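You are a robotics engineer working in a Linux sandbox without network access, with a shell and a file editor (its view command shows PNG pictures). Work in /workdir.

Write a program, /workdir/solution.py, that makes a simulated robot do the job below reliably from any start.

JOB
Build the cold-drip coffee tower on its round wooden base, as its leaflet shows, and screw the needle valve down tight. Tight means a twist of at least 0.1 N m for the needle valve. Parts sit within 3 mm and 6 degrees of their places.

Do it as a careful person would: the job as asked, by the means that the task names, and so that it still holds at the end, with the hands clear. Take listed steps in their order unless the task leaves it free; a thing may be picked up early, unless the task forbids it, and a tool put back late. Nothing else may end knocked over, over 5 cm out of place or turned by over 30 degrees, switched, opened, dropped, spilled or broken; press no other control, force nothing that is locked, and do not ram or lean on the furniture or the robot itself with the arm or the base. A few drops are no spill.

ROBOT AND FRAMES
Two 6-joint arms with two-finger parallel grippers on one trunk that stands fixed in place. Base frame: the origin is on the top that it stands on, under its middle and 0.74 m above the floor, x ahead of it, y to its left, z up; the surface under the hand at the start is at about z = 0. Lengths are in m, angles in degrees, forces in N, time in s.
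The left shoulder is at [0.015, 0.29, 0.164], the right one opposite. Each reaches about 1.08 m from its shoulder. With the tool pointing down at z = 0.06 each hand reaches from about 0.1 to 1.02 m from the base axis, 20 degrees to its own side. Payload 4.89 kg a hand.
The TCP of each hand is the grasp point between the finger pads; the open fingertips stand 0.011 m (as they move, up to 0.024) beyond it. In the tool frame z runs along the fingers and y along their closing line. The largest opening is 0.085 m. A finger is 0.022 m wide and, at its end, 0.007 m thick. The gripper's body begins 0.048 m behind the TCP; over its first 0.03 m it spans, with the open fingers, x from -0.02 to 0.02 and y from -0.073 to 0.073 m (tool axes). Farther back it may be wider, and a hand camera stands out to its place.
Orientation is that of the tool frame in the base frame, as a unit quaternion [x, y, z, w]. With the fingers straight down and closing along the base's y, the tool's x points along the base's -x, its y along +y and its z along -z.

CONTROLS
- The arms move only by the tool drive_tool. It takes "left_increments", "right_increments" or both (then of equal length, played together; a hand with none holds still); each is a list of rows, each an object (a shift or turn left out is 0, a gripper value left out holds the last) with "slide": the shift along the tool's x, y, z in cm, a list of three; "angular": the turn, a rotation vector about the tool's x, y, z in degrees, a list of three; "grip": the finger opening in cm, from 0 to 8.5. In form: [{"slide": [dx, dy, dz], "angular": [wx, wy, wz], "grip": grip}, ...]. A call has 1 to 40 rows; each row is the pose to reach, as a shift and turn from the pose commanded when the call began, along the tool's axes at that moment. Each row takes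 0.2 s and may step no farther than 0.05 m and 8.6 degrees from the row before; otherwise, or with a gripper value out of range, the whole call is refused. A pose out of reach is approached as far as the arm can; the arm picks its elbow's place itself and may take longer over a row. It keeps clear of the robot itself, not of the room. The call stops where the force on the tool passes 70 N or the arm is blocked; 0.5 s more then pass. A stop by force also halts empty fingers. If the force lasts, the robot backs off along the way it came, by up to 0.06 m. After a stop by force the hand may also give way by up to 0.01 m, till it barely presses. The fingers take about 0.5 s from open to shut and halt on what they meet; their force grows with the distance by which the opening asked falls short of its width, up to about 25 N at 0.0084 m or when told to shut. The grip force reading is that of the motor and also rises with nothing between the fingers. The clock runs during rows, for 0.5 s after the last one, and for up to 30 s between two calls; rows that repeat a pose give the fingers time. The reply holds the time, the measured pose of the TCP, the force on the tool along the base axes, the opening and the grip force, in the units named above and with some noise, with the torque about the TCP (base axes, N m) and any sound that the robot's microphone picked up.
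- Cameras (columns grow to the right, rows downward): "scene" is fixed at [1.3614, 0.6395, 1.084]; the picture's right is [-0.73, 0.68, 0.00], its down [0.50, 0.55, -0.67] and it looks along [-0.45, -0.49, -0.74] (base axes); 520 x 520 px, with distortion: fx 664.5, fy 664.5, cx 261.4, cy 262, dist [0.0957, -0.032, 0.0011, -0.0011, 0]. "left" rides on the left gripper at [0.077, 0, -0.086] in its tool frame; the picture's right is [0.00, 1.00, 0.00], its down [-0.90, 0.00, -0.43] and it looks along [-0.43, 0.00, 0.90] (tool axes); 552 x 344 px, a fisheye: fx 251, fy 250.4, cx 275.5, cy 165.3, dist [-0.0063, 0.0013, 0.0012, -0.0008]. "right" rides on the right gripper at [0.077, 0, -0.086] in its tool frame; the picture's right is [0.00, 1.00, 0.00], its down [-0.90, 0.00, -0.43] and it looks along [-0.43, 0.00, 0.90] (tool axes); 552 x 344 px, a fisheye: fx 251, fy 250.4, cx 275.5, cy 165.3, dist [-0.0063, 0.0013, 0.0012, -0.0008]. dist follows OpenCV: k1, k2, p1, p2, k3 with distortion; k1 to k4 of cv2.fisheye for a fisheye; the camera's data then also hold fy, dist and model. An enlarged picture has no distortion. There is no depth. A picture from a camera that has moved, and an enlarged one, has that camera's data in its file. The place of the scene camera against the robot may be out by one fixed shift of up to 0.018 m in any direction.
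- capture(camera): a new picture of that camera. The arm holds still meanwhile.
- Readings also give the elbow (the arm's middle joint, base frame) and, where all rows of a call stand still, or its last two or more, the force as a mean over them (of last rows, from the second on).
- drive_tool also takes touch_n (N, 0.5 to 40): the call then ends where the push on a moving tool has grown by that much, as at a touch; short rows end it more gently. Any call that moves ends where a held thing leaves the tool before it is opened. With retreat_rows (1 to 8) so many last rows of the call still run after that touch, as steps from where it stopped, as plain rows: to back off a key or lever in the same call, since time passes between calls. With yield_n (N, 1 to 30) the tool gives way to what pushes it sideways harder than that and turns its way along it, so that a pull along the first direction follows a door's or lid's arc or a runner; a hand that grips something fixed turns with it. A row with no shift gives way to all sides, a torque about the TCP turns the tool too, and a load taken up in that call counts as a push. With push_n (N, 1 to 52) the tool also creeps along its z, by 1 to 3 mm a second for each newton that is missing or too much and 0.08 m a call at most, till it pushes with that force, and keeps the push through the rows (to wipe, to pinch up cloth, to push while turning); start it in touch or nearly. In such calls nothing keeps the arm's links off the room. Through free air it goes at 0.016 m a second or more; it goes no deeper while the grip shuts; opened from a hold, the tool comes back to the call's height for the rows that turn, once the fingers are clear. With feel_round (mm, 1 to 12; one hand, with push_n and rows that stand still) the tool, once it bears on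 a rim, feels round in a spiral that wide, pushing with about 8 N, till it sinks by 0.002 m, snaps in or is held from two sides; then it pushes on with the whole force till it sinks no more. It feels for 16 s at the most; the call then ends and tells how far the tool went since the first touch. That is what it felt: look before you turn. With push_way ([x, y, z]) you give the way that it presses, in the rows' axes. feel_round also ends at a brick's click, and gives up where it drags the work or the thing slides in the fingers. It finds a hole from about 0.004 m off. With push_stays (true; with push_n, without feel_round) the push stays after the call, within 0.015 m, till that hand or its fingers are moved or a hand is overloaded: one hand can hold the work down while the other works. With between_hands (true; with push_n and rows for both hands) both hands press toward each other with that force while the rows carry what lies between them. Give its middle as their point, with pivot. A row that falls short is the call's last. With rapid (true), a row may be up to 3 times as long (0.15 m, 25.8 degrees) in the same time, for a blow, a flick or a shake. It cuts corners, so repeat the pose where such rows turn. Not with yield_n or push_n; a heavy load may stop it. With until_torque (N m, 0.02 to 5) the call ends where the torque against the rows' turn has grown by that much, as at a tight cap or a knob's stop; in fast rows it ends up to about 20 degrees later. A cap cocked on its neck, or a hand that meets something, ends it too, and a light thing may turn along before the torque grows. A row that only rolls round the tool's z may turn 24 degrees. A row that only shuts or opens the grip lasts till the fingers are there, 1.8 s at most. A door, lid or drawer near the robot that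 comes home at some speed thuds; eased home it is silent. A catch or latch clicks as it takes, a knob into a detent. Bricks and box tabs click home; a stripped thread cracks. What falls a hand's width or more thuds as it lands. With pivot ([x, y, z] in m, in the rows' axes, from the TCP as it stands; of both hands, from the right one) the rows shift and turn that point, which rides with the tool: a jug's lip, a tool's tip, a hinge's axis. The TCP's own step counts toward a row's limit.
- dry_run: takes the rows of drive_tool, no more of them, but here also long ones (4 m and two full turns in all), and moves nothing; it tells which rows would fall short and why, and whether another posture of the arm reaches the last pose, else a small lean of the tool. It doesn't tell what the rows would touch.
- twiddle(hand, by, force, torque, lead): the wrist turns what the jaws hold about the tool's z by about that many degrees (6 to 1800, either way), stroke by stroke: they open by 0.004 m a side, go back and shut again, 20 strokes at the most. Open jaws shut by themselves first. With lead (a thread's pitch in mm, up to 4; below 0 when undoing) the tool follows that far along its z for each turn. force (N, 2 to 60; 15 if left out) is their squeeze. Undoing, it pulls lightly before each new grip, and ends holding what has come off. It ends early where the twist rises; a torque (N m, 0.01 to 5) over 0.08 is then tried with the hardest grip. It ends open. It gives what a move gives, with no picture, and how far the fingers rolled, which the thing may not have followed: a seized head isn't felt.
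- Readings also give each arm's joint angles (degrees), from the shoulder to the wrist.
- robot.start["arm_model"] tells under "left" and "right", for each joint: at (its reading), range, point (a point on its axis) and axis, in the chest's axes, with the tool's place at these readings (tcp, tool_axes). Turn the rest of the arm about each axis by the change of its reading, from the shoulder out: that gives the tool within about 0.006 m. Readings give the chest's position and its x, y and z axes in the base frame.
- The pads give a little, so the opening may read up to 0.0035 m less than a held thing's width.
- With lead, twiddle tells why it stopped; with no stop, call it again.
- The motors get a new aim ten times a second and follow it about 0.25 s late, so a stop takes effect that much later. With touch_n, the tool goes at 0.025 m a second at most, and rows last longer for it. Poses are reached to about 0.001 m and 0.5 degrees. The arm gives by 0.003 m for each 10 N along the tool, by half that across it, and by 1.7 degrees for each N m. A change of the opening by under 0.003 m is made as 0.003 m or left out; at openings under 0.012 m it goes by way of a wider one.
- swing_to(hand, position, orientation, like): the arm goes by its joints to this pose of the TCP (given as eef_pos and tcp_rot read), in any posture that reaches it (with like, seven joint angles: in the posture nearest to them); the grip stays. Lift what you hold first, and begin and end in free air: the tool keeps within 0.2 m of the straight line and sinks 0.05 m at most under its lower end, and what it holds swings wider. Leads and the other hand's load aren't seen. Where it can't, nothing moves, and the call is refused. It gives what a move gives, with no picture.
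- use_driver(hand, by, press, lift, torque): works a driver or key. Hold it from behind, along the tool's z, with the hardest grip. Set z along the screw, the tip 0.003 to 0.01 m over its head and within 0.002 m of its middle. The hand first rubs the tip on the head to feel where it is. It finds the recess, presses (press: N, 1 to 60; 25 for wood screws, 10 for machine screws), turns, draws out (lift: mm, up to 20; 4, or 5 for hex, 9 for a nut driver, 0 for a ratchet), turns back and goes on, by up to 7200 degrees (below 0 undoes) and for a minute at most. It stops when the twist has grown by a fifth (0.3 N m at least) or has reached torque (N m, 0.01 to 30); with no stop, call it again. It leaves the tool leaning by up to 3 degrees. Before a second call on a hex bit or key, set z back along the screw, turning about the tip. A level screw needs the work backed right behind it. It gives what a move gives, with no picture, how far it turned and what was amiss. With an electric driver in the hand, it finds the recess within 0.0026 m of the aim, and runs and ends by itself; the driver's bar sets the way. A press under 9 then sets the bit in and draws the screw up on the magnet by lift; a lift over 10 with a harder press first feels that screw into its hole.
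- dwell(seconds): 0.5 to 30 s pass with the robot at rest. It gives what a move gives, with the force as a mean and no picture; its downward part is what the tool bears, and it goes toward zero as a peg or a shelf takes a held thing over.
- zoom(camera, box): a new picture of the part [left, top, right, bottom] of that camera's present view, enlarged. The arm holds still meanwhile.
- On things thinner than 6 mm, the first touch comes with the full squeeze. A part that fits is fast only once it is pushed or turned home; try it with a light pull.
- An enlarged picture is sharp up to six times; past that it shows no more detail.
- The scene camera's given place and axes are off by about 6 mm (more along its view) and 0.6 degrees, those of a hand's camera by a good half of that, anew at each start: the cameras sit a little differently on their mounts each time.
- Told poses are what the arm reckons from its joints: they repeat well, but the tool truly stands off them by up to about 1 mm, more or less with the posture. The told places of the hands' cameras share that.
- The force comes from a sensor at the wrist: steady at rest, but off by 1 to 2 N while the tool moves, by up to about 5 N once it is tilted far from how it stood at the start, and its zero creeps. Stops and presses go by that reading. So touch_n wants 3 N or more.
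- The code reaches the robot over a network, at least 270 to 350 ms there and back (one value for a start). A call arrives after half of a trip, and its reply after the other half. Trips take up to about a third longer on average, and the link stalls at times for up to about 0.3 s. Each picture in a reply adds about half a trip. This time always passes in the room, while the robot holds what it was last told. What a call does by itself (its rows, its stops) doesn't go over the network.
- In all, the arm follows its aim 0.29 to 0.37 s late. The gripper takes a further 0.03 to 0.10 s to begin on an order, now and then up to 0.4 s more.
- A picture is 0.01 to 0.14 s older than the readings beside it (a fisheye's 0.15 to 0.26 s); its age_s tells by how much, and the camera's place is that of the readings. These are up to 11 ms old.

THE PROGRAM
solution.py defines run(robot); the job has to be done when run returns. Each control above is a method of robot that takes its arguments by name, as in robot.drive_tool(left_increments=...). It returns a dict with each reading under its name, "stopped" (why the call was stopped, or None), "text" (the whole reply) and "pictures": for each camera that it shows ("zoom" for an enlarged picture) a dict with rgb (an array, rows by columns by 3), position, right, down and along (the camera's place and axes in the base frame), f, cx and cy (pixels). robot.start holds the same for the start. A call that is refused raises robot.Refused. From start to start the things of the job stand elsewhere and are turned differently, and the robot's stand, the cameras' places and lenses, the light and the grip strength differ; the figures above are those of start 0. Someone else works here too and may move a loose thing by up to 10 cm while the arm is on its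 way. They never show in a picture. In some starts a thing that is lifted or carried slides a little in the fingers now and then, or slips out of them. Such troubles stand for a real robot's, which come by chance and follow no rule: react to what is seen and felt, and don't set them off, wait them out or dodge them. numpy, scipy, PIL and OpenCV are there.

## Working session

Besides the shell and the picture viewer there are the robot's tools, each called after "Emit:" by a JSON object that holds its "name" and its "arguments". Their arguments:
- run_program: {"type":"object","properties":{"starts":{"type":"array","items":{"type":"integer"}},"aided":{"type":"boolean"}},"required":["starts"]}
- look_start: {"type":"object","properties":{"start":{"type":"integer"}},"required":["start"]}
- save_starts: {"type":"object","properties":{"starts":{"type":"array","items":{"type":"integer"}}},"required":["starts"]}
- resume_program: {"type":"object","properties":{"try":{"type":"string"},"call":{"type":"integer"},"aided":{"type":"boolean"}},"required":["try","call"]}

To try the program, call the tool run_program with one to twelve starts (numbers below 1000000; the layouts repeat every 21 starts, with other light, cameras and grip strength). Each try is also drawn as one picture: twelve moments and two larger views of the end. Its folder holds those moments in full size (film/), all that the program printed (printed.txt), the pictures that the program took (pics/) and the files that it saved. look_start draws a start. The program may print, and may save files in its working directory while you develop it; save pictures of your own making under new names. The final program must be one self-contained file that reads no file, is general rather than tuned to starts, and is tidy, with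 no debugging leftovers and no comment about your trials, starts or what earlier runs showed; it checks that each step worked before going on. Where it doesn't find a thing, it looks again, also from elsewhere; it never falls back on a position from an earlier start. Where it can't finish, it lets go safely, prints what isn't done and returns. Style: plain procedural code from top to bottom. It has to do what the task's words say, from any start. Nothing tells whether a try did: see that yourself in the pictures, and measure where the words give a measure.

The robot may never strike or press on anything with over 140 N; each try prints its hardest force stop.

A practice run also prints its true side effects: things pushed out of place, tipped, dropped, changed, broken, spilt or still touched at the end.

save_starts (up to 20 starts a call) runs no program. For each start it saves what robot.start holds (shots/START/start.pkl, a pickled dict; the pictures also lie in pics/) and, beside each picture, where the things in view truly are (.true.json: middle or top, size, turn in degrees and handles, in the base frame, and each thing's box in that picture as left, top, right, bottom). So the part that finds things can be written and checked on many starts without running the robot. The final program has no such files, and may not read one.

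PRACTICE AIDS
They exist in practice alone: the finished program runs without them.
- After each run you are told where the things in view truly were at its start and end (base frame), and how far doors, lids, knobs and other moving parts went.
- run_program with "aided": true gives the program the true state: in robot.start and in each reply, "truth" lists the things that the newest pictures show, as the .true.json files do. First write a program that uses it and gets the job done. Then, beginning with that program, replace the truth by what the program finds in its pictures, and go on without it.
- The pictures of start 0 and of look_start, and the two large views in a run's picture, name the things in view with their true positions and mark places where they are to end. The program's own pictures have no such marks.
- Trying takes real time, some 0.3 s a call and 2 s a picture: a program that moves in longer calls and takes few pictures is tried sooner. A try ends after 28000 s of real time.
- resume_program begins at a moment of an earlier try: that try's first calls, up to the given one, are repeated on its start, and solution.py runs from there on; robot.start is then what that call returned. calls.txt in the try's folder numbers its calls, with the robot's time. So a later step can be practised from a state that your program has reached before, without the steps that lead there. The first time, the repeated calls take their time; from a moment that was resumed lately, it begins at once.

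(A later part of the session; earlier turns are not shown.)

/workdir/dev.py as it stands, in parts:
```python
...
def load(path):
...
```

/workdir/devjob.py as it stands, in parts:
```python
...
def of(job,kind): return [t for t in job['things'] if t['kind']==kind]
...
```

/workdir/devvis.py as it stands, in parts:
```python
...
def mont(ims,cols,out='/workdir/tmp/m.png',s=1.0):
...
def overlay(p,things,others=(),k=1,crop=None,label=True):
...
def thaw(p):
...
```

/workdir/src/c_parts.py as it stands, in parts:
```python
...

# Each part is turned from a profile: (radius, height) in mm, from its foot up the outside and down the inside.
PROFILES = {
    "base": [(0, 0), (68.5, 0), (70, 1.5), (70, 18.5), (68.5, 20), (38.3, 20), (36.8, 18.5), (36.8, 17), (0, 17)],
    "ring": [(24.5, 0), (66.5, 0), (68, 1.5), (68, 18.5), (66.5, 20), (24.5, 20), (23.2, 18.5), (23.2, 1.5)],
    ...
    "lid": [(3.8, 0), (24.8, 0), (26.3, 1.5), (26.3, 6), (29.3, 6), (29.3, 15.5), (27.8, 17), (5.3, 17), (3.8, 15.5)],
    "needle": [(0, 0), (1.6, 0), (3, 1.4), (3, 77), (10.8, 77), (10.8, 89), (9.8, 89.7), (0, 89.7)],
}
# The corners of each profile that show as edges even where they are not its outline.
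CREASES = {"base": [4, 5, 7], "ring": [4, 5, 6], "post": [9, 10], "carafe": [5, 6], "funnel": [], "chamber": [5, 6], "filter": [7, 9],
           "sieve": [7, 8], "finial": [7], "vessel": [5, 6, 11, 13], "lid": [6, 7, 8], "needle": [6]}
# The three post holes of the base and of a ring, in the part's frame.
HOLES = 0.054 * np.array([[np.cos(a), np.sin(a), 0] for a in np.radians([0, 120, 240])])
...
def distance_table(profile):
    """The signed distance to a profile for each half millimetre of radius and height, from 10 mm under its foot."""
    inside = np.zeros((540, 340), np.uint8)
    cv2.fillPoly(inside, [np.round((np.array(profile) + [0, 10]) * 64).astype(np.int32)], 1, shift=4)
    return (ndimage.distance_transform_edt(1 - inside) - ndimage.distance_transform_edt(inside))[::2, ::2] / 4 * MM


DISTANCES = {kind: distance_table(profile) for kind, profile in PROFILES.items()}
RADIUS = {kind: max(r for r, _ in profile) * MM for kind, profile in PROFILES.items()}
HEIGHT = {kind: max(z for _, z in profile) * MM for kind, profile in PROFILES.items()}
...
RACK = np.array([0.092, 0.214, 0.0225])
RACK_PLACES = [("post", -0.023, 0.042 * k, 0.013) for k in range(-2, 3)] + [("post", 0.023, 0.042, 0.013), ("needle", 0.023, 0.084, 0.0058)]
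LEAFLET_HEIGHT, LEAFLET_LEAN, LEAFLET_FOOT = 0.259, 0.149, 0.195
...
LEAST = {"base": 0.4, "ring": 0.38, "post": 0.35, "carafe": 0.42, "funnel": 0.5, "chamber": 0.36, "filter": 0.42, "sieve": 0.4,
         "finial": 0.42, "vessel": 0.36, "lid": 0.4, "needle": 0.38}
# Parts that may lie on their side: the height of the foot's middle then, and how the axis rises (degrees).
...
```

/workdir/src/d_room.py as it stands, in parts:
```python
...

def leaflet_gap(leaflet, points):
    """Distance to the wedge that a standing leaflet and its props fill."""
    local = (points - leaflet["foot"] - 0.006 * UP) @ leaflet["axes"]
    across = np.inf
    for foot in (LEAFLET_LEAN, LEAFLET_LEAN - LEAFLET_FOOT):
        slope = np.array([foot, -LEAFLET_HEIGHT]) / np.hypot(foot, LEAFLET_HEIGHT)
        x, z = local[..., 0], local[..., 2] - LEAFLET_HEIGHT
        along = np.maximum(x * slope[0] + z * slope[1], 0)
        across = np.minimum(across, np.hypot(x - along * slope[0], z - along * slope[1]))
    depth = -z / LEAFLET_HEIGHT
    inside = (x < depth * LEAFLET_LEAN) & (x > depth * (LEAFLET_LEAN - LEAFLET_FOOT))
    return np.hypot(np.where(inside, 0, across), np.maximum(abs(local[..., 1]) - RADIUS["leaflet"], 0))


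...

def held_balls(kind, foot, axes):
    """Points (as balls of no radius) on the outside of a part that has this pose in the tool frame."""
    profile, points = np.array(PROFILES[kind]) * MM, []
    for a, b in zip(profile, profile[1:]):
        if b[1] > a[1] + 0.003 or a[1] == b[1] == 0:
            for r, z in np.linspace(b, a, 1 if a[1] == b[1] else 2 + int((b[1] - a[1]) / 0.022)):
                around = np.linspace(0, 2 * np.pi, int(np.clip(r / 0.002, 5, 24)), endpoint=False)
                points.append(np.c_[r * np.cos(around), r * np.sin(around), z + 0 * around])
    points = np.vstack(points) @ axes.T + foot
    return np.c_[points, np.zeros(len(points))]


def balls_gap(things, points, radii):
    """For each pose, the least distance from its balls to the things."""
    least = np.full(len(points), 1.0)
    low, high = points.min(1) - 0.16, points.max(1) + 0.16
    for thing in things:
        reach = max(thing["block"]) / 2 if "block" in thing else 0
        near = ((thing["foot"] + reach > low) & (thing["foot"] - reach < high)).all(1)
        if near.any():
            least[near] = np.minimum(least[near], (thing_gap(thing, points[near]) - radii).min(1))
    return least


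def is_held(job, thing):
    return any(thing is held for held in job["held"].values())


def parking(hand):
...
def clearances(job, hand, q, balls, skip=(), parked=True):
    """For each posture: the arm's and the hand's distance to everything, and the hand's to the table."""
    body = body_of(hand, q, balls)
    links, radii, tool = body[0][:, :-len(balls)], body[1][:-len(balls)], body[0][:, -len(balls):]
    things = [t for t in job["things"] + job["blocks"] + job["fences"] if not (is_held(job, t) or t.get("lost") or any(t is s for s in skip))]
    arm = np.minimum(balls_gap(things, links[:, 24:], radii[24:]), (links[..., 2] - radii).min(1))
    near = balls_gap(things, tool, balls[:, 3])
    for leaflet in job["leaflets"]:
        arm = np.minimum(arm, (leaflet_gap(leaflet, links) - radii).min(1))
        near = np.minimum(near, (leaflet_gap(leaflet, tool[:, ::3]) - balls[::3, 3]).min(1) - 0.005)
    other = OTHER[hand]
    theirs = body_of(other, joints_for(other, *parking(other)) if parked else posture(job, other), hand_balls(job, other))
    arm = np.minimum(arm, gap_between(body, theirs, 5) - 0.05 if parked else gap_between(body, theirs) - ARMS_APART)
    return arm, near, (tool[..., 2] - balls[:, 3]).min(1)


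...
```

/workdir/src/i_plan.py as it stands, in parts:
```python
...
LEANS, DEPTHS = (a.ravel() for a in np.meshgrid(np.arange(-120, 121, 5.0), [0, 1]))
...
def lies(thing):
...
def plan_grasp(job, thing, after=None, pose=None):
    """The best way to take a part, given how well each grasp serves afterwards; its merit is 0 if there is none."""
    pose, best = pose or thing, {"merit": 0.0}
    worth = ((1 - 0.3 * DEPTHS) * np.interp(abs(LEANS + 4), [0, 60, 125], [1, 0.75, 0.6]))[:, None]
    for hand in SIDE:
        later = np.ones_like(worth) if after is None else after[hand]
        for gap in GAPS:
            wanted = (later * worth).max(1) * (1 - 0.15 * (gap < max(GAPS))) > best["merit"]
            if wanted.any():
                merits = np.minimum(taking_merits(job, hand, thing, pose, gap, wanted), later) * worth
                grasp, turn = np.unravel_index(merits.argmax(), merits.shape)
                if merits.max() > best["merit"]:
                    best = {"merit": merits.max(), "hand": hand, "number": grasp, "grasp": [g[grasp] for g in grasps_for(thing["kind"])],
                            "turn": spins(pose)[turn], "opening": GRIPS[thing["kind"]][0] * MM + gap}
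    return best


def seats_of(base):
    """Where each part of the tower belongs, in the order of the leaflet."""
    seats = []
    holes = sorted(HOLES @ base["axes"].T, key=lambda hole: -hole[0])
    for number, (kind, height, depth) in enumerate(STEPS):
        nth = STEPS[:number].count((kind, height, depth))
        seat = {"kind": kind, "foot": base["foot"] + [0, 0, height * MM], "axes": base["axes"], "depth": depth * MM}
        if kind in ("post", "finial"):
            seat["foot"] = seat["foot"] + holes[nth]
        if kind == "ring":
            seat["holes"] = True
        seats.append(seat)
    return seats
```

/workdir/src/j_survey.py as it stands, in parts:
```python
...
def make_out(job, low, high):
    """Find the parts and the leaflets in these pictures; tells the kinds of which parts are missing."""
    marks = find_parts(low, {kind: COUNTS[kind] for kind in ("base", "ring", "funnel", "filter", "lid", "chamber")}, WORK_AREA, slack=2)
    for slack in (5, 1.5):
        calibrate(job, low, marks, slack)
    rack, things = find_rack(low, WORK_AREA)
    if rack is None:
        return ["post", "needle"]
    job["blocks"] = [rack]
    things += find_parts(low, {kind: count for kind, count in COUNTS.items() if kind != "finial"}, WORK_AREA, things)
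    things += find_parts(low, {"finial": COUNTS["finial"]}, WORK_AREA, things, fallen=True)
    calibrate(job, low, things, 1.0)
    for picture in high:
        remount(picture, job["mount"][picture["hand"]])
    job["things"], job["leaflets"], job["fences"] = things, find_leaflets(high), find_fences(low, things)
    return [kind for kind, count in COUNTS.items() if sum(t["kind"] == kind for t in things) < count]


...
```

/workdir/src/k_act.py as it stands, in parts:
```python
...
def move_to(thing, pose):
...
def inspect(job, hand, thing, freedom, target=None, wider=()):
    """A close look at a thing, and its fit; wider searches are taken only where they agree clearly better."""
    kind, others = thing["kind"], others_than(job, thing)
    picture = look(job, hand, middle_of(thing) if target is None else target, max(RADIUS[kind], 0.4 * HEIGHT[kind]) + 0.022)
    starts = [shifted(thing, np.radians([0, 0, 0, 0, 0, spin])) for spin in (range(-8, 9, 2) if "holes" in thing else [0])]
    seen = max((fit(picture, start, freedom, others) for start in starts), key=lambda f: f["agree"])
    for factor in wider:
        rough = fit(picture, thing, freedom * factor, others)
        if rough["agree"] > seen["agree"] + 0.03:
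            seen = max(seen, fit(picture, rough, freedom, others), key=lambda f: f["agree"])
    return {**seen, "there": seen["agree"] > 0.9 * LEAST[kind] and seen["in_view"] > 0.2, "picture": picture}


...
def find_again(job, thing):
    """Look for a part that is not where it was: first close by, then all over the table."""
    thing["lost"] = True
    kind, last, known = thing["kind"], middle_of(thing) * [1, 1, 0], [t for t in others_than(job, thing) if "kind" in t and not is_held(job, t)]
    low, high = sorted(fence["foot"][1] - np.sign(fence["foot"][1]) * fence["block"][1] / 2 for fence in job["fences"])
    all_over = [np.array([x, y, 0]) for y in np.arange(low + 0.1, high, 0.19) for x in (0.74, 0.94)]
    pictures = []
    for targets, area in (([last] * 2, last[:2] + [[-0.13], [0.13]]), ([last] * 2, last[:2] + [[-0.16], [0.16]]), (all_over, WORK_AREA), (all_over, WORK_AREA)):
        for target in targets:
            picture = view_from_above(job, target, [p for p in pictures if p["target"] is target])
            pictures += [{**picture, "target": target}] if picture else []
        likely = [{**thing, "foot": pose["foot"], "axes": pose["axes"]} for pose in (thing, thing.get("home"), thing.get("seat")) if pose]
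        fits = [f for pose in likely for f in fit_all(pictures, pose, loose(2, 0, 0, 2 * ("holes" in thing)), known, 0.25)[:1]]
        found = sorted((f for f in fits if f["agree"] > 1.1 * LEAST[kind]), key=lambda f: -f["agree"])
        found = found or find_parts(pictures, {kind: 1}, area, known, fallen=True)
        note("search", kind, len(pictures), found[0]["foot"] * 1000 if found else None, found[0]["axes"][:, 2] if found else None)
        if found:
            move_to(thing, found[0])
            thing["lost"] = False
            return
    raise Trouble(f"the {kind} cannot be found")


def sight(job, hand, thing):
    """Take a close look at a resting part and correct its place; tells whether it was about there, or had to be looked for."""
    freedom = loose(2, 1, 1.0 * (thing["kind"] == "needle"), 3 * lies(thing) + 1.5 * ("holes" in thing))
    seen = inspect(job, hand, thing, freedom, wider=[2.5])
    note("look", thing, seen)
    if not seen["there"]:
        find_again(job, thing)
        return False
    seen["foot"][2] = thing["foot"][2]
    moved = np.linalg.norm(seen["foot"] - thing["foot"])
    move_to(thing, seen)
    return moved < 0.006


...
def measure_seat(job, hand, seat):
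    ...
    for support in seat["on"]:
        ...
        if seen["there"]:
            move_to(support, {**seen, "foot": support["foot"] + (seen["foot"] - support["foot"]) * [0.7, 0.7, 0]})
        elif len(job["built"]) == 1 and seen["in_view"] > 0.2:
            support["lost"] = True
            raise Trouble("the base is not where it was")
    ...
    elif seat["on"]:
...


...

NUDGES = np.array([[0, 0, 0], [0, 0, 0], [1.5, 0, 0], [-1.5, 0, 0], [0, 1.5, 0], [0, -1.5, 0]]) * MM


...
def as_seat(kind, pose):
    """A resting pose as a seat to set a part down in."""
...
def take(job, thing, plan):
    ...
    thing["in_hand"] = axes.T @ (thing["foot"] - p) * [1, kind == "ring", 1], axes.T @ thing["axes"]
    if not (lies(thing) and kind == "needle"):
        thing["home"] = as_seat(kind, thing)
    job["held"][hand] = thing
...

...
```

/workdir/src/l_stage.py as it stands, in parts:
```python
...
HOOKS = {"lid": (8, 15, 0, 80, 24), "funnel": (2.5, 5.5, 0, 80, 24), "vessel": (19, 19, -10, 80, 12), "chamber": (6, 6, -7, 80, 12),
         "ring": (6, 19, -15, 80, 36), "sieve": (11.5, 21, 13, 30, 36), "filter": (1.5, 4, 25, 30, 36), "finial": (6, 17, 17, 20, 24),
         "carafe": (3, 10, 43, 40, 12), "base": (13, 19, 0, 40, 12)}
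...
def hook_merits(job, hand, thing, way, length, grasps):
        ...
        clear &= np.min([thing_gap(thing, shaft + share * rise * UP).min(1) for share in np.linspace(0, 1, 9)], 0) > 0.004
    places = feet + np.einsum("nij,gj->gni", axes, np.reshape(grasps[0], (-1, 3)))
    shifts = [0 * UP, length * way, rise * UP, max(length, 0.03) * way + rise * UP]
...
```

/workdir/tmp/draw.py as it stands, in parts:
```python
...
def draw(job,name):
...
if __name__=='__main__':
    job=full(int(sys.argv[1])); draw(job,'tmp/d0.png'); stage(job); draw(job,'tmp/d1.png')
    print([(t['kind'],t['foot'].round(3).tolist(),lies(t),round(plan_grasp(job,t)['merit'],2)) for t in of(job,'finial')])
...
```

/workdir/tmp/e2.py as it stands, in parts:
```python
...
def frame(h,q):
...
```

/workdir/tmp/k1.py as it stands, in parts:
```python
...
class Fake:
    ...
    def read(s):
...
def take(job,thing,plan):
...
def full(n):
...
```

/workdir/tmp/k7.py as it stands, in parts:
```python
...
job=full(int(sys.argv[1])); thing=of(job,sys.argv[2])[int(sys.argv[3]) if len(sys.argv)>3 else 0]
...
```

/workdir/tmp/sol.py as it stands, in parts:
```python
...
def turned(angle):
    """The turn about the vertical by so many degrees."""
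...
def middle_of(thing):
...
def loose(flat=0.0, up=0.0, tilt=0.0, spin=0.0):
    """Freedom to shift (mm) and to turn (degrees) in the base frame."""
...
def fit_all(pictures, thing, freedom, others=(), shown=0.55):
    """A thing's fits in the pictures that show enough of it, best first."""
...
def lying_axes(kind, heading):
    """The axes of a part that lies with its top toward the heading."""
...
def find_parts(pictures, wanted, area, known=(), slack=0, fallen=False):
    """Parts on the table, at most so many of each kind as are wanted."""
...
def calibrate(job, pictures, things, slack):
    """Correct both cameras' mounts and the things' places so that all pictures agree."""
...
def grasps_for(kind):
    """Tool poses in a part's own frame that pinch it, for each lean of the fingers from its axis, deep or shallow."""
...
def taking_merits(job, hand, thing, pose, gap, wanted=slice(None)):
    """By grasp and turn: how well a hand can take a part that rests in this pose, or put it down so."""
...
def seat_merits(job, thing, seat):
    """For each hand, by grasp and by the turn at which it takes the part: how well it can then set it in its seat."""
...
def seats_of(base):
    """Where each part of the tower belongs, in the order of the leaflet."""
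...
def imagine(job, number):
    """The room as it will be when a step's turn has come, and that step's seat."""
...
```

```bash
cd /workdir; python3 - <<'EOF'
import re
def sub(f,a,b,n=1):
    s=open(f).read(); assert s.count(a)>=1,(f,a); open(f,'w').write(s.replace(a,b) if n==0 else s.replace(a,b,n))
# stable hole order
sub('src/i_plan.py','''    holes = sorted(HOLES @ base["axes"].T, key=lambda hole: -hole[0])
''','''    holes = HOLES @ base["axes"].T
    holes = holes[base.setdefault("order", np.argsort(-holes[:, 0]))]
''')
# end-on needle grasps
sub('src/i_plan.py','''    worth = ((1 - 0.3 * DEPTHS) * np.interp(abs(LEANS + 4), [0, 60, 125], [1, 0.75, 0.6]))[:, None]
''','''    tip_hidden = (thing["kind"] == "needle") & (abs(LEANS + 35) < 12)
    worth = ((1 - 0.3 * DEPTHS) * (1 - 0.5 * tip_hidden) * np.interp(abs(LEANS + 4), [0, 60, 125], [1, 0.75, 0.6]))[:, None]
''')
# socket
sub('src/c_parts.py','''(9.8, 89.7), (0, 89.7)],
''','''(9.8, 89.7), (0, 89.7)],
    "socket": [(0, 0), (3.7, 0), (3.7, 0.1), (0, 0.1)],
''')
sub('src/c_parts.py','"needle": [6]}','"needle": [6], "socket": [2]}')
sub('src/c_parts.py','"lid": 0.4, "needle": 0.38}','"lid": 0.4, "needle": 0.38, "socket": 0.42}')
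sub('src/c_parts.py','''# Each part is turned from a profile: (radius, height) in mm, from its foot up the outside and down the inside.
''','''# Each part is turned from a profile: (radius, height) in mm, from its foot up the outside and down the inside.
# The socket is the mouth of the needle's hole in the rack.
''')
sub('src/j_survey.py','''    calibrate(job, low, things, 1.0)
''','''    calibrate(job, low, things, 1.0)
    needle = things[len(RACK_PLACES) - 1]
    needle["foot"] = needle["foot"] + np.mean([t["foot"] - rack["foot"] - rack["axes"] @ place[1:] for t, place in zip(things, RACK_PLACES[:-1])], 0)
    socket = {"kind": "socket", "foot": needle["foot"] * [1, 1, 0] + RACK[2] * UP, "axes": np.eye(3)}
    needle["home"] = {**as_seat("needle", needle), "on": [socket]}
''')
sub('src/j_survey.py','''    needle["foot"] = needle["foot"] + np.mean([t["foot"] - rack["foot"] - rack["axes"] @ place[1:] for t, place in zip(things, RACK_PLACES[:-1])], 0)
''','''    rack["foot"] = np.mean([post["foot"] - rack["axes"] @ place[1:] for post, place in zip(things, RACK_PLACES[:-1])], 0)
    needle["foot"] = rack["foot"] + rack["axes"] @ RACK_PLACES[-1][1:]
''')
sub('src/k_act.py','''    if not (lies(thing) and kind == "needle"):
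''','''    if kind != "needle":
''')
sub('src/k_act.py','''    freedom = loose(2, 1, 1.0 * (thing["kind"] == "needle"), 3 * lies(thing) + 1.5 * ("holes" in thing))
''','''    freedom = loose(2, 1, 0, 3 * lies(thing) + 1.5 * ("holes" in thing))
    if thing["kind"] == "needle" and not lies(thing):
        freedom = np.vstack([loose(0.7, 0.5), np.radians(1.5) * np.array([[0, -0.037, 0, 1, 0, 0], [0.037, 0, 0, 0, 1, 0]])])
''')
sub('src/k_act.py','''            move_to(support, {**seen, "foot": support["foot"] + (seen["foot"] - support["foot"]) * [0.7, 0.7, 0]})
        elif len(job["built"]) == 1 and seen["in_view"] > 0.2:
''','''            off = (seen["foot"] - support["foot"]) * [1, 1, 0]
            move_to(support, {**seen, "foot": support["foot"] + off * np.clip(np.linalg.norm(off) / 0.002, 0.7, 1)})
        elif support is job["built"][-1] is job["built"][0] and seen["in_view"] > 0.2:
''')
sub('src/k_act.py','''seen["agree"] > 0.9 * LEAST[kind] and''','''seen["agree"] > LEAST[kind] * (1.15 if kind == "finial" else 0.9) and''')
sub('src/k_act.py','''        likely = [{**thing, "foot": pose["foot"], "axes": pose["axes"]} for pose in (thing, thing.get("home"), thing.get("seat")) if pose]
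        fits = [f for pose in likely for f in fit_all(pictures, pose, loose(2, 0, 0, 2 * ("holes" in thing)), known, 0.25)[:1]]
        found = sorted((f for f in fits if f["agree"] > 1.1 * LEAST[kind]), key=lambda f: -f["agree"])
        found = found or find_parts(pictures, {kind: 1}, area, known, fallen=True)
''','''        poses = [thing, thing.get("home"), thing.get("seat"), *find_parts(pictures, {kind: 1}, area, known, fallen=True)]
        likely = [{**thing, "foot": pose["foot"], "axes": pose["axes"]} for pose in poses if pose]
        fits = [f for pose in likely for f in fit_all(pictures, pose, loose(2, 0, 0, 2 * ("holes" in thing) + 3 * lies(pose)), known, 0.25)[:1]]
        found = sorted((f for f in fits if f["agree"] > 1.05 * LEAST[kind]), key=lambda f: -f["agree"])
''')
sub('src/k_act.py','''NUDGES = np.array([[0, 0, 0], [0, 0, 0], [1.5, 0, 0], [-1.5, 0, 0], [0, 1.5, 0], [0, -1.5, 0]]) * MM
''','''NUDGES = [0 * UP] * 2 + [far * turned(angle)[:, 0] for far, step in ((0.0015, 90), (0.003, 60)) for angle in range(0, 360, step)]
''')
# finial slants
sub('src/l_stage.py','"finial": (6, 17, 17, 20, 24)','"finial": (6, 14, 17, 20, 36)')
sub('src/l_stage.py','''    places = feet + np.einsum("nij,gj->gni"''','''    if thing["kind"] == "finial" and not lies(thing):
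        clear &= abs(axes[:, :, 2] @ way) < 0.07
    places = feet + np.einsum("nij,gj->gni"''')
EOF
cat tmp/k7.py | head -30; ./py -c "
import pstats; pstats.Stats('tmp/prof1').sort_stats('cumtime').print_stats(22)" | tail -28 | cut -c1-150
```

```text
from k1 import *
job=full(int(sys.argv[1])); thing=of(job,sys.argv[2])[int(sys.argv[3]) if len(sys.argv)>3 else 0]
print([(t['kind'],t['foot'][:2].round(3).tolist()) for t in job['things'] if t['kind']!='post'])
t0=time.time(); grid,field=slide_field(job,thing); print('field',time.time()-t0)
for j in range(40,-1,-2): print(f'{grid[0,j,1]:5.2f}',''.join(' #' if f>1 else f'{int(f*100):2d}' if f>0 else ' .' for f in field[:,j]))
pulls=useful_pulls(job,thing,grid,field); print([(w[:2].round(2).tolist(),l,round(v,3)) for w,l,v in pulls])
grasps=grasps_for('needle'); useful=np.flatnonzero((abs(LEANS)<=80)&(DEPTHS==0))
for hand in SIDE:
    for way,length,worth in pulls[:4]:
        m,h,s=hook_merits(job,hand,thing,way,length,[g[useful] for g in grasps]); print(hand,way[:2].round(2),[(l,round(x,2)) for l,x in zip(LEANS[useful].tolist(),m.tolist()) if x>0])
   Ordered by: cumulative time
   List reduced from 2799 to 22 due to restriction <22>

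   ncalls  tottime  percall  cumtime  percall filename:lineno(function)
    548/1    0.005    0.000  893.036  893.036 {built-in method builtins.exec}
        1    0.000    0.000  893.036  893.036 tmp/k1.py:1(<module>)
       29    0.001    0.000  892.293   30.769 /workdir/src/n_build.py:19(persist)
    22427    5.216    0.000  867.523    0.039 /workdir/src/i_plan.py:35(ease)
       21    0.002    0.000  839.691   39.985 /workdir/src/l_stage.py:227(bring_near)
    28699    7.891    0.000  815.648    0.028 /workdir/src/d_room.py:85(clearances)
       27    0.040    0.001  809.711   29.989 /workdir/src/l_stage.py:67(relocate)
        1    0.000    0.000  796.286  796.286 /workdir/src/n_build.py:72(build)
       23    0.001    0.000  796.285   34.621 /workdir/src/n_build.py:37(build_step)
     2690    0.124    0.000  509.327    0.189 /workdir/src/i_plan.py:67(setting_merits)
     1333    0.045    0.000  509.317    0.382 /workdir/src/i_plan.py:77(seat_merits)
    57782   41.595    0.001  497.765    0.009 /workdir/src/d_room.py:51(balls_gap)
   646343  280.774    0.000  361.303    0.001 /workdir/src/d_room.py:27(thing_gap)
     5223    0.487    0.000  354.755    0.068 /workdir/src/i_plan.py:86(plan_grasp)
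    16949    0.565    0.000  353.425    0.021 /workdir/src/i_plan.py:59(taking_merits)
  4964517  196.135    0.000  196.135    0.000 {method 'reduce' of 'numpy.ufunc' objects}
   232012  183.275    0.001  185.467    0.001 /workdir/src/d_room.py:13(leaflet_gap)
        1    0.000    0.000   96.007   96.007 /workdir/src/n_build.py:64(stage)
   177667    0.214    0.000   80.287    0.000 {method 'max' of 'numpy.ndarray' objects}
  1048081    0.860    0.000   73.839    0.000 {method 'min' of 'numpy.ndarray' objects}
```

```bash
cd /workdir; cat > tmp/d2.py <<'EOF'
from draw import *
ims=[]
for n in map(int,sys.argv[1:]):
    job=full(n); draw(job,'tmp/d0.png'); im=cv2.imread('tmp/d0.png'); cv2.putText(im,f'L{n}',(10,60),0,1.2,(0,0,255),2); ims.append(im[:,:,::-1])
    print(n,[(t['foot'].round(3).tolist(),t['axes'][:,2].round(2).tolist()) for t in of(job,'finial') if lies(t)])
mont(ims,4,s=0.7)
EOF
./py tmp/d2.py 1 19 8 15
```

```text
1 [([0.823, -0.027, 0.009], [1.0, 0.01, 0.0])]
19 [([0.799, -0.257, 0.009], [-0.42, 0.91, 0.0])]
8 []
15 []
```

View /workdir/tmp/m.png

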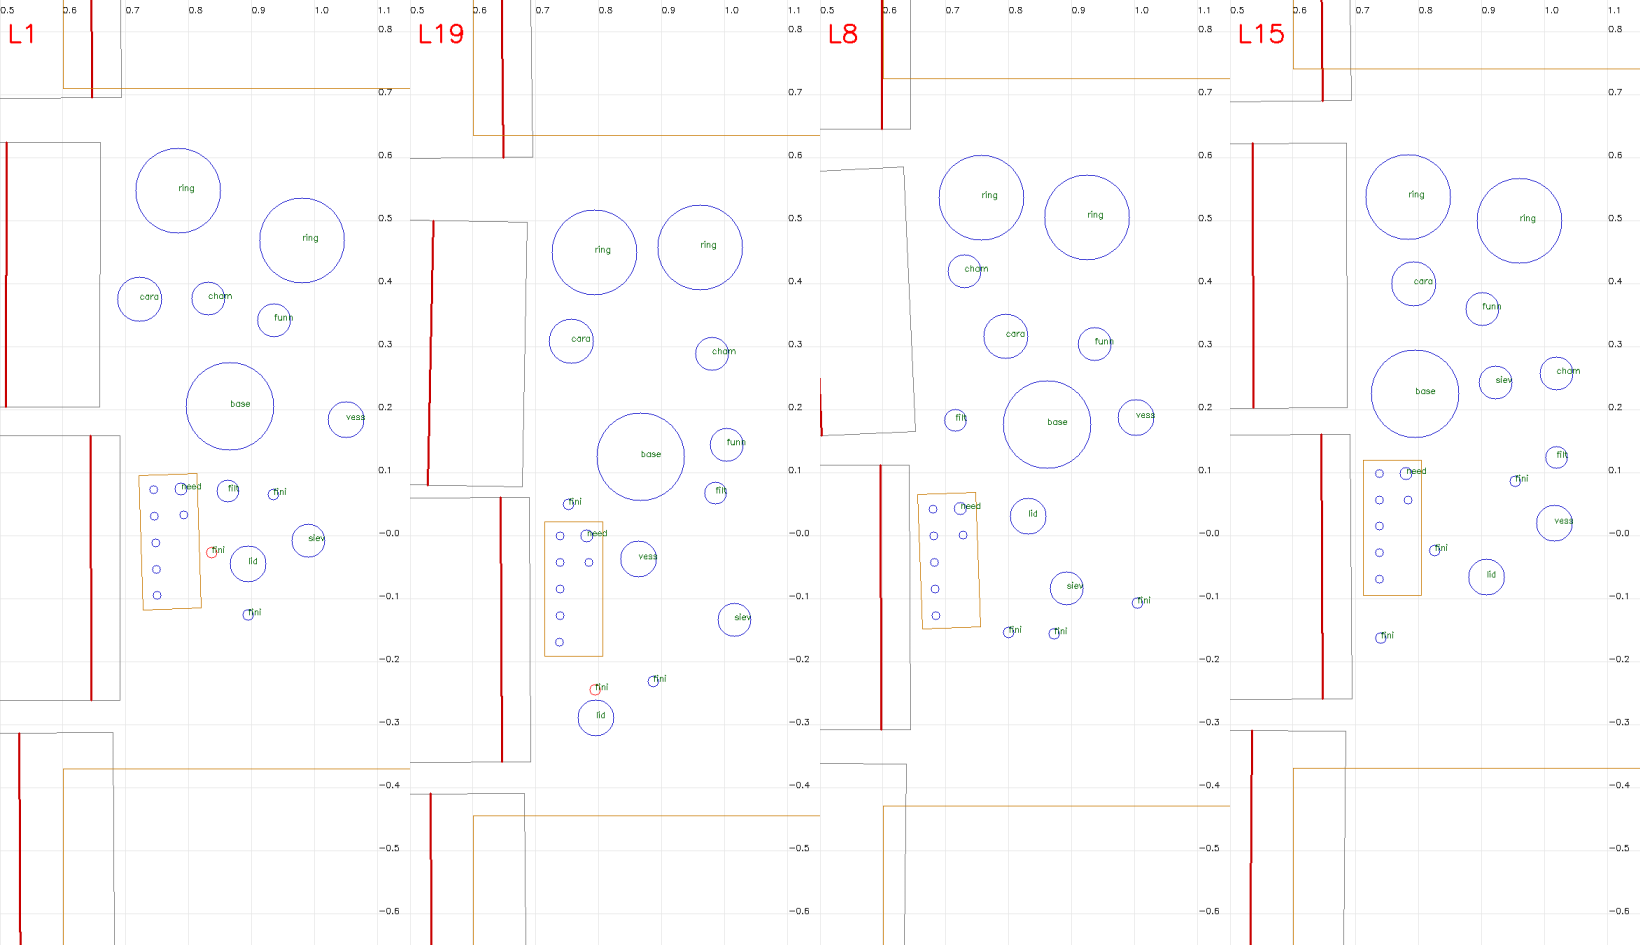

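```bash
cd /workdir; cat > tmp/k11.py <<'EOF'
from k1 import *
job=full(19); t=of(job,'finial')[0]; seat=seats_of(job['built'][0])[13]; w,seat=imagine(job,13)
t0=time.time(); a=seat_merits(w,t,seat); t1=time.time(); b=[taking_merits(job,h,x,x,0.014) for h in SIDE for x in job['things'][5:]]; t2=time.time()
print(t1-t0,t2-t1)
if len(sys.argv)>1: pickle.dump((a,b),open('tmp/ref.pkl','wb'))
else:
    A,B=pickle.load(open('tmp/ref.pkl','rb')); print(max(abs(a[h].clip(0)-A[h].clip(0)).max() for h in SIDE),max(abs(x.clip(0)-y.clip(0)).max() for x,y in zip(b,B)))
EOF
./py tmp/k11.py ref; cp src/d_room.py tmp/d_room_old.txt; python3 - <<'EOF'
s=open('/workdir/src/d_room.py').read()
a=s.index('def leaflet_gap'); b=s.index('def held_balls')
s=s[:a]+'''def length(a, b):
    return np.sqrt(a * a + b * b)


def own_places(thing, points):
    """The x, y and z of points in a thing's own frame."""
    turned_back = np.float32(thing["axes"].T) @ np.float32(points).reshape(-1, 3).T
    return (turned_back - np.float32(thing["foot"] @ thing["axes"])[:, None]).reshape(3, *points.shape[:-1])


def leaflet_gap(leaflet, points):
    """Distance to the wedge that a standing leaflet and its props fill."""
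    x, y, z = own_places(leaflet, points)
    z, across = z - (LEAFLET_HEIGHT + 0.006), np.inf
    for foot in (LEAFLET_LEAN, LEAFLET_LEAN - LEAFLET_FOOT):
        out, down = np.float32([foot, -LEAFLET_HEIGHT] / length(foot, LEAFLET_HEIGHT))
        along = np.maximum(x * out + z * down, 0)
        across = np.minimum(across, length(x - along * out, z - along * down))
    depth = -z / LEAFLET_HEIGHT
    outside = (x > depth * LEAFLET_LEAN) | (x < depth * (LEAFLET_LEAN - LEAFLET_FOOT))
    return length(outside * across, np.maximum(abs(y) - RADIUS["leaflet"], 0))


def thing_gap(thing, points):
    """Distance to a part, or to a block such as the rack."""
    x, y, z = own_places(thing, points)
    if "block" in thing:
        beyond = np.array([abs(v) - float(size) / 2 for v, size in zip((x, y, z - float(thing["block"][2]) / 2), thing["block"])])
        return np.sqrt((beyond.clip(0)**2).sum(0)) + np.minimum(beyond.max(0), 0)
    table = DISTANCES[thing["kind"]]
    r, z = length(x, y) * 2000, z * 2000 + 20
    column, row = np.minimum(r, table.shape[1] - 1), np.clip(z, 0, table.shape[0] - 1)
    return table.take(np.int32(row + 0.5) * table.shape[1] + np.int32(column + 0.5)) + length(r - column, z - row) * (0.8 / 2000)


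'''+s[b:]
a=s.index('def balls_gap'); b=s.index('def is_held')
s=s[:a]+'''def balls_gap(things, points, radii):
    """For each pose, the least distance from its balls to the things that are anywhere near."""
    least, points, radii = np.full(len(points), 1.0), np.float32(points), np.float32(radii)
    spots = np.ascontiguousarray(points[:, ::3].transpose(1, 0, 2))
    low, high = spots.min(0) - radii.max() - 0.045, spots.max(0) + radii.max() + 0.045
    for thing in things:
        size = np.array(thing["block"]) if "block" in thing else np.array([2 * RADIUS[thing["kind"]]] * 2 + [HEIGHT[thing["kind"]]])
        middle, half = thing["foot"] + thing["axes"][:, 2] * size[2] / 2, abs(thing["axes"]) @ size / 2
        near = np.flatnonzero(((middle + half > low) & (middle - half < high)).all(1))
        if len(near):
            gap = leaflet_gap if thing.get("kind") == "leaflet" else thing_gap
            least[near] = np.minimum(least[near], (gap(thing, points[near]) - radii).min(1))
    return least


'''+s[b:]
a=s.index('    arm = np.minimum(balls_gap(things, links[:, 24:]'); b=s.index('    other = OTHER[hand]\n    theirs')
s=s[:a]+'''    arm = np.min([balls_gap(things, links[:, 24:], radii[24:]), balls_gap(job["leaflets"], links, radii), (links[..., 2] - radii).min(1)], 0)
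    near = np.minimum(balls_gap(things, tool, balls[:, 3]), balls_gap(job["leaflets"], tool[:, ::3], balls[::3, 3]) - 0.005)
'''+s[b:]
open('/workdir/src/d_room.py','w').write(s)
s=open('/workdir/src/c_parts.py').read()
s=s.replace('    return (ndimage.distance_transform_edt(1 - inside) - ndimage.distance_transform_edt(inside))[::2, ::2] / 4 * MM','    return np.float32(ndimage.distance_transform_edt(1 - inside) - ndimage.distance_transform_edt(inside))[::2, ::2] / 4 * MM')
open('/workdir/src/c_parts.py','w').write(s)
EOF
grep -n 'length' src/*.py | grep -v d_room | cut -c1-120; ./py tmp/k11.py;  ./py -m cProfile -s tottime tmp/k11.py | head -24 | cut -c1-140
```

```text
0.34854888916015625 2.8622570037841797
src/e_move.py:81:    length = np.r_[0, np.cumsum(np.maximum(np.linalg.norm(np.diff(places, axis=0), axis=1) / 0.042,
src/e_move.py:83:    count = int(length[-1]) + 2
src/e_move.py:85:    picks = np.searchsorted(length, pace / pace[-1] * length[-1])[:-1]
src/l_stage.py:107:    """The straight pulls (way, length, worth) that bring a part nearer to where it can be taken, bes
src/l_stage.py:109:    lengths = np.arange(0, 0.0201 if lies(thing) else HOOKS[thing["kind"]][3] * MM + 1e-4, 0.005)
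src/l_stage.py:111:        path = start + lengths[:, None] * way
src/l_stage.py:117:        best = (gain - 0.3 * lengths).argmax()
src/l_stage.py:119:            pulls.append((way, lengths[best], gain[best] - 0.3 * lengths[best]))
src/l_stage.py:144:def hook_merits(job, hand, thing, way, length, grasps):
src/l_stage.py:151:    clear = np.min([balls_gap(others, shaft + share * length * way, 0.005) for share in (0, 0.5, 1)],
src/l_stage.py:157:    shifts = [0 * UP, length * way, rise * UP, max(length, 0.03) * way + rise * UP]
src/l_stage.py:168:        for way, length, worth in pulls:
src/l_stage.py:169:            merits = hook_merits(job, hand, thing, way, length, [g[useful] for g in grasps])[0]
src/l_stage.py:181:    options = [(hook_merits(job, hand, thing, way, length, grasp_of(needle)), way, length, worth) for
src/l_stage.py:182:    (merit, heading, slant), way, length, _ = max(options, key=lambda o: min(o[0][0][0], 0.6) * o[3])
src/l_stage.py:183:    note("plan", "pull", thing["kind"], hand, merit, heading, slant, way[:2] * length * 1000)
src/l_stage.py:201:        slide(job, hand, job["aim"][hand][0] + (length + slack) * way, step=0.003, touch_n=6)
src/m_screw.py:24:            lengths = np.cumprod([np.roll(free, -step, 1) for step in range(25)], 0).sum(0)
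src/m_screw.py:25:            worth = (lengths - 3) * (1 - abs(LEANS[upright, None]) / 120) * min(firm[k], 0.7)
src/m_screw.py:29:                        "grasp": [g[grasp] for g in grasps], "turns": turns[first] - 5 * np.arange(len
0.13135528564453125 0.8875367641448975
1.6495567505547815e-06 1.1962390689124192e-05
0.16482996940612793 1.0772850513458252
1.6495567505547815e-06 1.1962390689124192e-05
         856555 function calls (840006 primitive calls) in 1.910 seconds

   Ordered by: internal time

   ncalls  tottime  percall  cumtime  percall filename:lineno(function)
     8384    0.207    0.000    0.207    0.000 {method 'reduce' of 'numpy.ufunc' objects}
      268    0.152    0.001    0.565    0.002 d_room.py:60(balls_gap)
       67    0.093    0.001    0.188    0.003 d_room.py:90(gap_between)
      134    0.092    0.001    0.210    0.002 d_room.py:84(body_of)
     1415    0.088    0.000    0.089    0.000 d_room.py:17(own_places)
       26    0.081    0.003    0.081    0.003 {built-in method scipy.ndimage._nd_image.euclidean_feature_transform}
      239    0.081    0.000    0.168    0.001 b_arm.py:16(joints_for)
      134    0.076    0.001    0.115    0.001 b_arm.py:36(arm_at)
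     1132    0.068    0.000    0.223    0.000 d_room.py:36(thing_gap)
     3475    0.056    0.000    0.056    0.000 d_room.py:13(length)
      511    0.050    0.000    0.050    0.000 {built-in method marshal.loads}
    98/95    0.049    0.000    0.052    0.001 {built-in method _imp.create_dynamic}
      283    0.039    0.000    0.077    0.000 d_room.py:23(leaflet_gap)
       56    0.030    0.001    0.030    0.001 {built-in method builtins.compile}
     1030    0.029    0.000    0.029    0.000 {method 'take' of 'numpy.ndarray' objects}
       67    0.024    0.000    1.040    0.016 d_room.py:97(clearances)
       26    0.022    0.001    0.133    0.005 _morphology.py:2436(distance_transform_edt)
```

```bash
cd /workdir; sed -i 's/\blength(/hypot(/g' src/d_room.py; cat > tmp/k12.py <<'EOF'
from k1 import *
job=full(int(sys.argv[1])); t=[f for f in of(job,'finial') if lies(f)][0]
for h in SIDE:
    for gap in GAPS:
        m=taking_merits(job,h,t,t,gap); print(h,gap,[(int(LEANS[i]),int(DEPTHS[i]),int(j),round(float(m[i,j]),2)) for i,j in zip(*np.nonzero(m>0))])
empty={**job,'things':job['built']+of(job,'post')}
g=grasps_for('finial')
print('standing: max |lean| feasible (merit>.3), by hand; lying: min |lean| over headings')
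for y in np.arange(0.7,-0.45,-0.1):
    a=b=''
    for x in (0.73,0.77,0.81,0.85,0.89):
        pose=dict(kind='finial',foot=np.array([x,y,0]),axes=np.eye(3))
        for h in SIDE:
            m=taking_merits(empty,h,t,pose,0.007).max(1)>0.25
            a+=f' {int(LEANS[m].min()):4d}/{int(LEANS[m].max()):3d}' if m.any() else '    -    '
            best=(999,0)
            for hd in range(0,360,30):
                pose2=dict(kind='finial',foot=np.array([x,y,0.009]),axes=lying_axes('finial',hd)); m=taking_merits(empty,h,t,pose2,0.007).max(1)>0.25
                if m.any(): best=min(best,(abs(LEANS[m]).min(),hd))
            b+=f' {int(best[0]):3d}@{best[1]:3d}' if best[0]<999 else '    -   '
        a+='|'; b+='|'
    print(f'{y:5.2f}',a); print('     ',b)
EOF
./py tmp/k12.py 19; ./py tmp/k12.py 1 | head -4
```

```text
left 0.014 []
left 0.007 []
right 0.014 [(-115, 0, 0, 0.03), (-110, 0, 0, 0.18), (-105, 0, 0, 0.22), (105, 0, 1, 0.19), (110, 0, 1, 0.14), (115, 0, 1, 0.02), (-115, 1, 0, 0.02), (-110, 1, 0, 0.18), (-105, 1, 0, 0.17), (105, 1, 1, 0.14), (110, 1, 1, 0.14), (115, 1, 1, 0.02)]
right 0.007 [(-115, 0, 0, 0.02), (-110, 0, 0, 0.15), (-105, 0, 0, 0.19), (105, 0, 1, 0.16), (110, 0, 1, 0.12), (115, 0, 1, 0.02), (-115, 1, 0, 0.02), (-110, 1, 0, 0.16), (-105, 1, 0, 0.14), (105, 1, 1, 0.12), (110, 1, 1, 0.12), (115, 1, 1, 0.01)]
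standing: max |lean| feasible (merit>.3), by hand; lying: min |lean| over headings
 0.70     -        -    |    -        -    |    -        -    |    -        -    |    -        -    |
          -       -   |    -       -   |    -       -   |    -       -   |    -       -   |
 0.60   -60/ 55    -    |  -60/ 55    -    |  -55/ 50    -    |  -45/ 45    -    |  -40/ 35    -    |
          -       -   |    -       -   |    -       -   |    -       -   |    -       -   |
 0.50   -60/ 55    -    |  -60/ 55    -    |  -55/ 50    -    |  -50/ 45    -    |  -45/ 40    -    |
       120@120    -   | 115@120    -   |  80@  0    -   |  80@  0    -   |  80@240    -   |
 0.40   -60/ 55    -    |  -60/ 55    -    |  -60/ 50    -    |  -50/ 45    -    |  -45/ 40    -    |
        80@  0    -   |  80@  0    -   |  80@  0    -   |  80@  0    -   |  80@ 60    -   |
 0.30   -60/ 50    -    |  -60/ 50    -    |  -55/ 45    -    |  -45/ 45    -    |  -40/ 40    -    |
        80@  0    -   |  80@  0    -   |  80@  0    -   |  80@  0    -   |  80@ 60    -   |
 0.20   -60/ 55    -    |  -60/ 55    -    |  -60/ 55    -    |  -50/ 40    -    |  -50/ 40    -    |
        80@  0    -   |  80@  0    -   |  80@ 60    -   |  80@ 60    -   |  80@ 90    -   |
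 0.10   -60/ 55    -    |  -60/ 55    -    |    -        -    |    -        -    |    -        -    |
        80@  0    -   |  80@ 90    -   |  90@210    -   |    -       -   |    -       -   |
 0.00     -        -    |    -        -    |    -        -    |  -45/ 40    -    |  -35/ 30    -    |
          -       -   |    -       -   |  85@ 30    -   |  80@ 90    -   |  80@120    -   |
-0.10     -        -    |    -        -    |    -        -    |    -      -20/ 20|    -        -    |
          -       -   |    -       -   |    -     80@330|    -     95@180|    -       -   |
-0.20     -        -    |    -        -    |    -      -35/ 35|    -      -30/ 30|    -      -25/ 25|
          -       -   |    -       -   |    -     80@  0|    -     80@270|    -     80@270|
-0.30     -      -45/ 40|    -      -40/ 40|    -      -35/ 35|    -      -30/ 25|    -      -25/ 20|
          -       -   |    -     80@  0|    -     80@  0|    -     80@  0|    -     85@ 60|
-0.40     -      -50/ 40|    -      -45/ 45|    -      -40/ 40|    -      -35/ 35|    -       15/ 20|
          -       -   |    -       -   |    -       -   |    -       -   |    -       -   |
left 0.014 []
left 0.007 []
right 0.014 []
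right 0.007 []
```

```bash
cd /workdir; cat > tmp/f3.py <<'EOF'
from devvis import *
import sys
ims=[]
for f in sys.argv[1:]:
    d=pickle.load(open(f,'rb')); p=thaw(d['picture']); t=d['fit']
    s=fit(p,t,loose(1.5,1.5,8,3),d['others']); s=fit(p,s,loose(1,1,4,2),d['others']); print(f[-10:],round(s['agree'],2),(middle_of(s)*1000).round(1),np.degrees(np.arcsin(s['axes'][2,2])).round(1),(middle_of(t)*1000).round(1))
    ims.append(overlay(p,[s],d['others'],label=False,crop=(middle_of(s),130)))
mont(ims,4,s=1.5)
EOF
./py tmp/f3.py runs/034_start16/fit0{27,33,36,52,55,58,61,64}.pkl
```

```text
fit027.pkl 0.69 [ 902.7 -157.3    5.2] 0.7 [ 902.6 -157.3    5.1]
fit033.pkl 0.65 [ 900.1 -181.3    4.7] 0.3 [ 900.1 -181.3    4.7]
fit036.pkl 0.74 [ 897.8 -196.5    5.3] -3.6 [ 898.  -196.2    6.2]
fit052.pkl 0.72 [ 878.7 -201.6    4.9] -0.5 [ 879.3 -201.8    6.3]
fit055.pkl 0.73 [ 863.  -206.5    3.8] 0.3 [ 863.2 -207.     5.4]
fit058.pkl 0.65 [ 847.7 -218.6    7.4] 4.1 [ 848.3 -218.5    6.3]
fit061.pkl 0.65 [ 844.1 -216.3    7.4] 4.1 [ 844.6 -216.1    6.4]
fit064.pkl 0.64 [ 837.  -222.6    7.5] 4.3 [ 837.6 -222.5    6.2]
```

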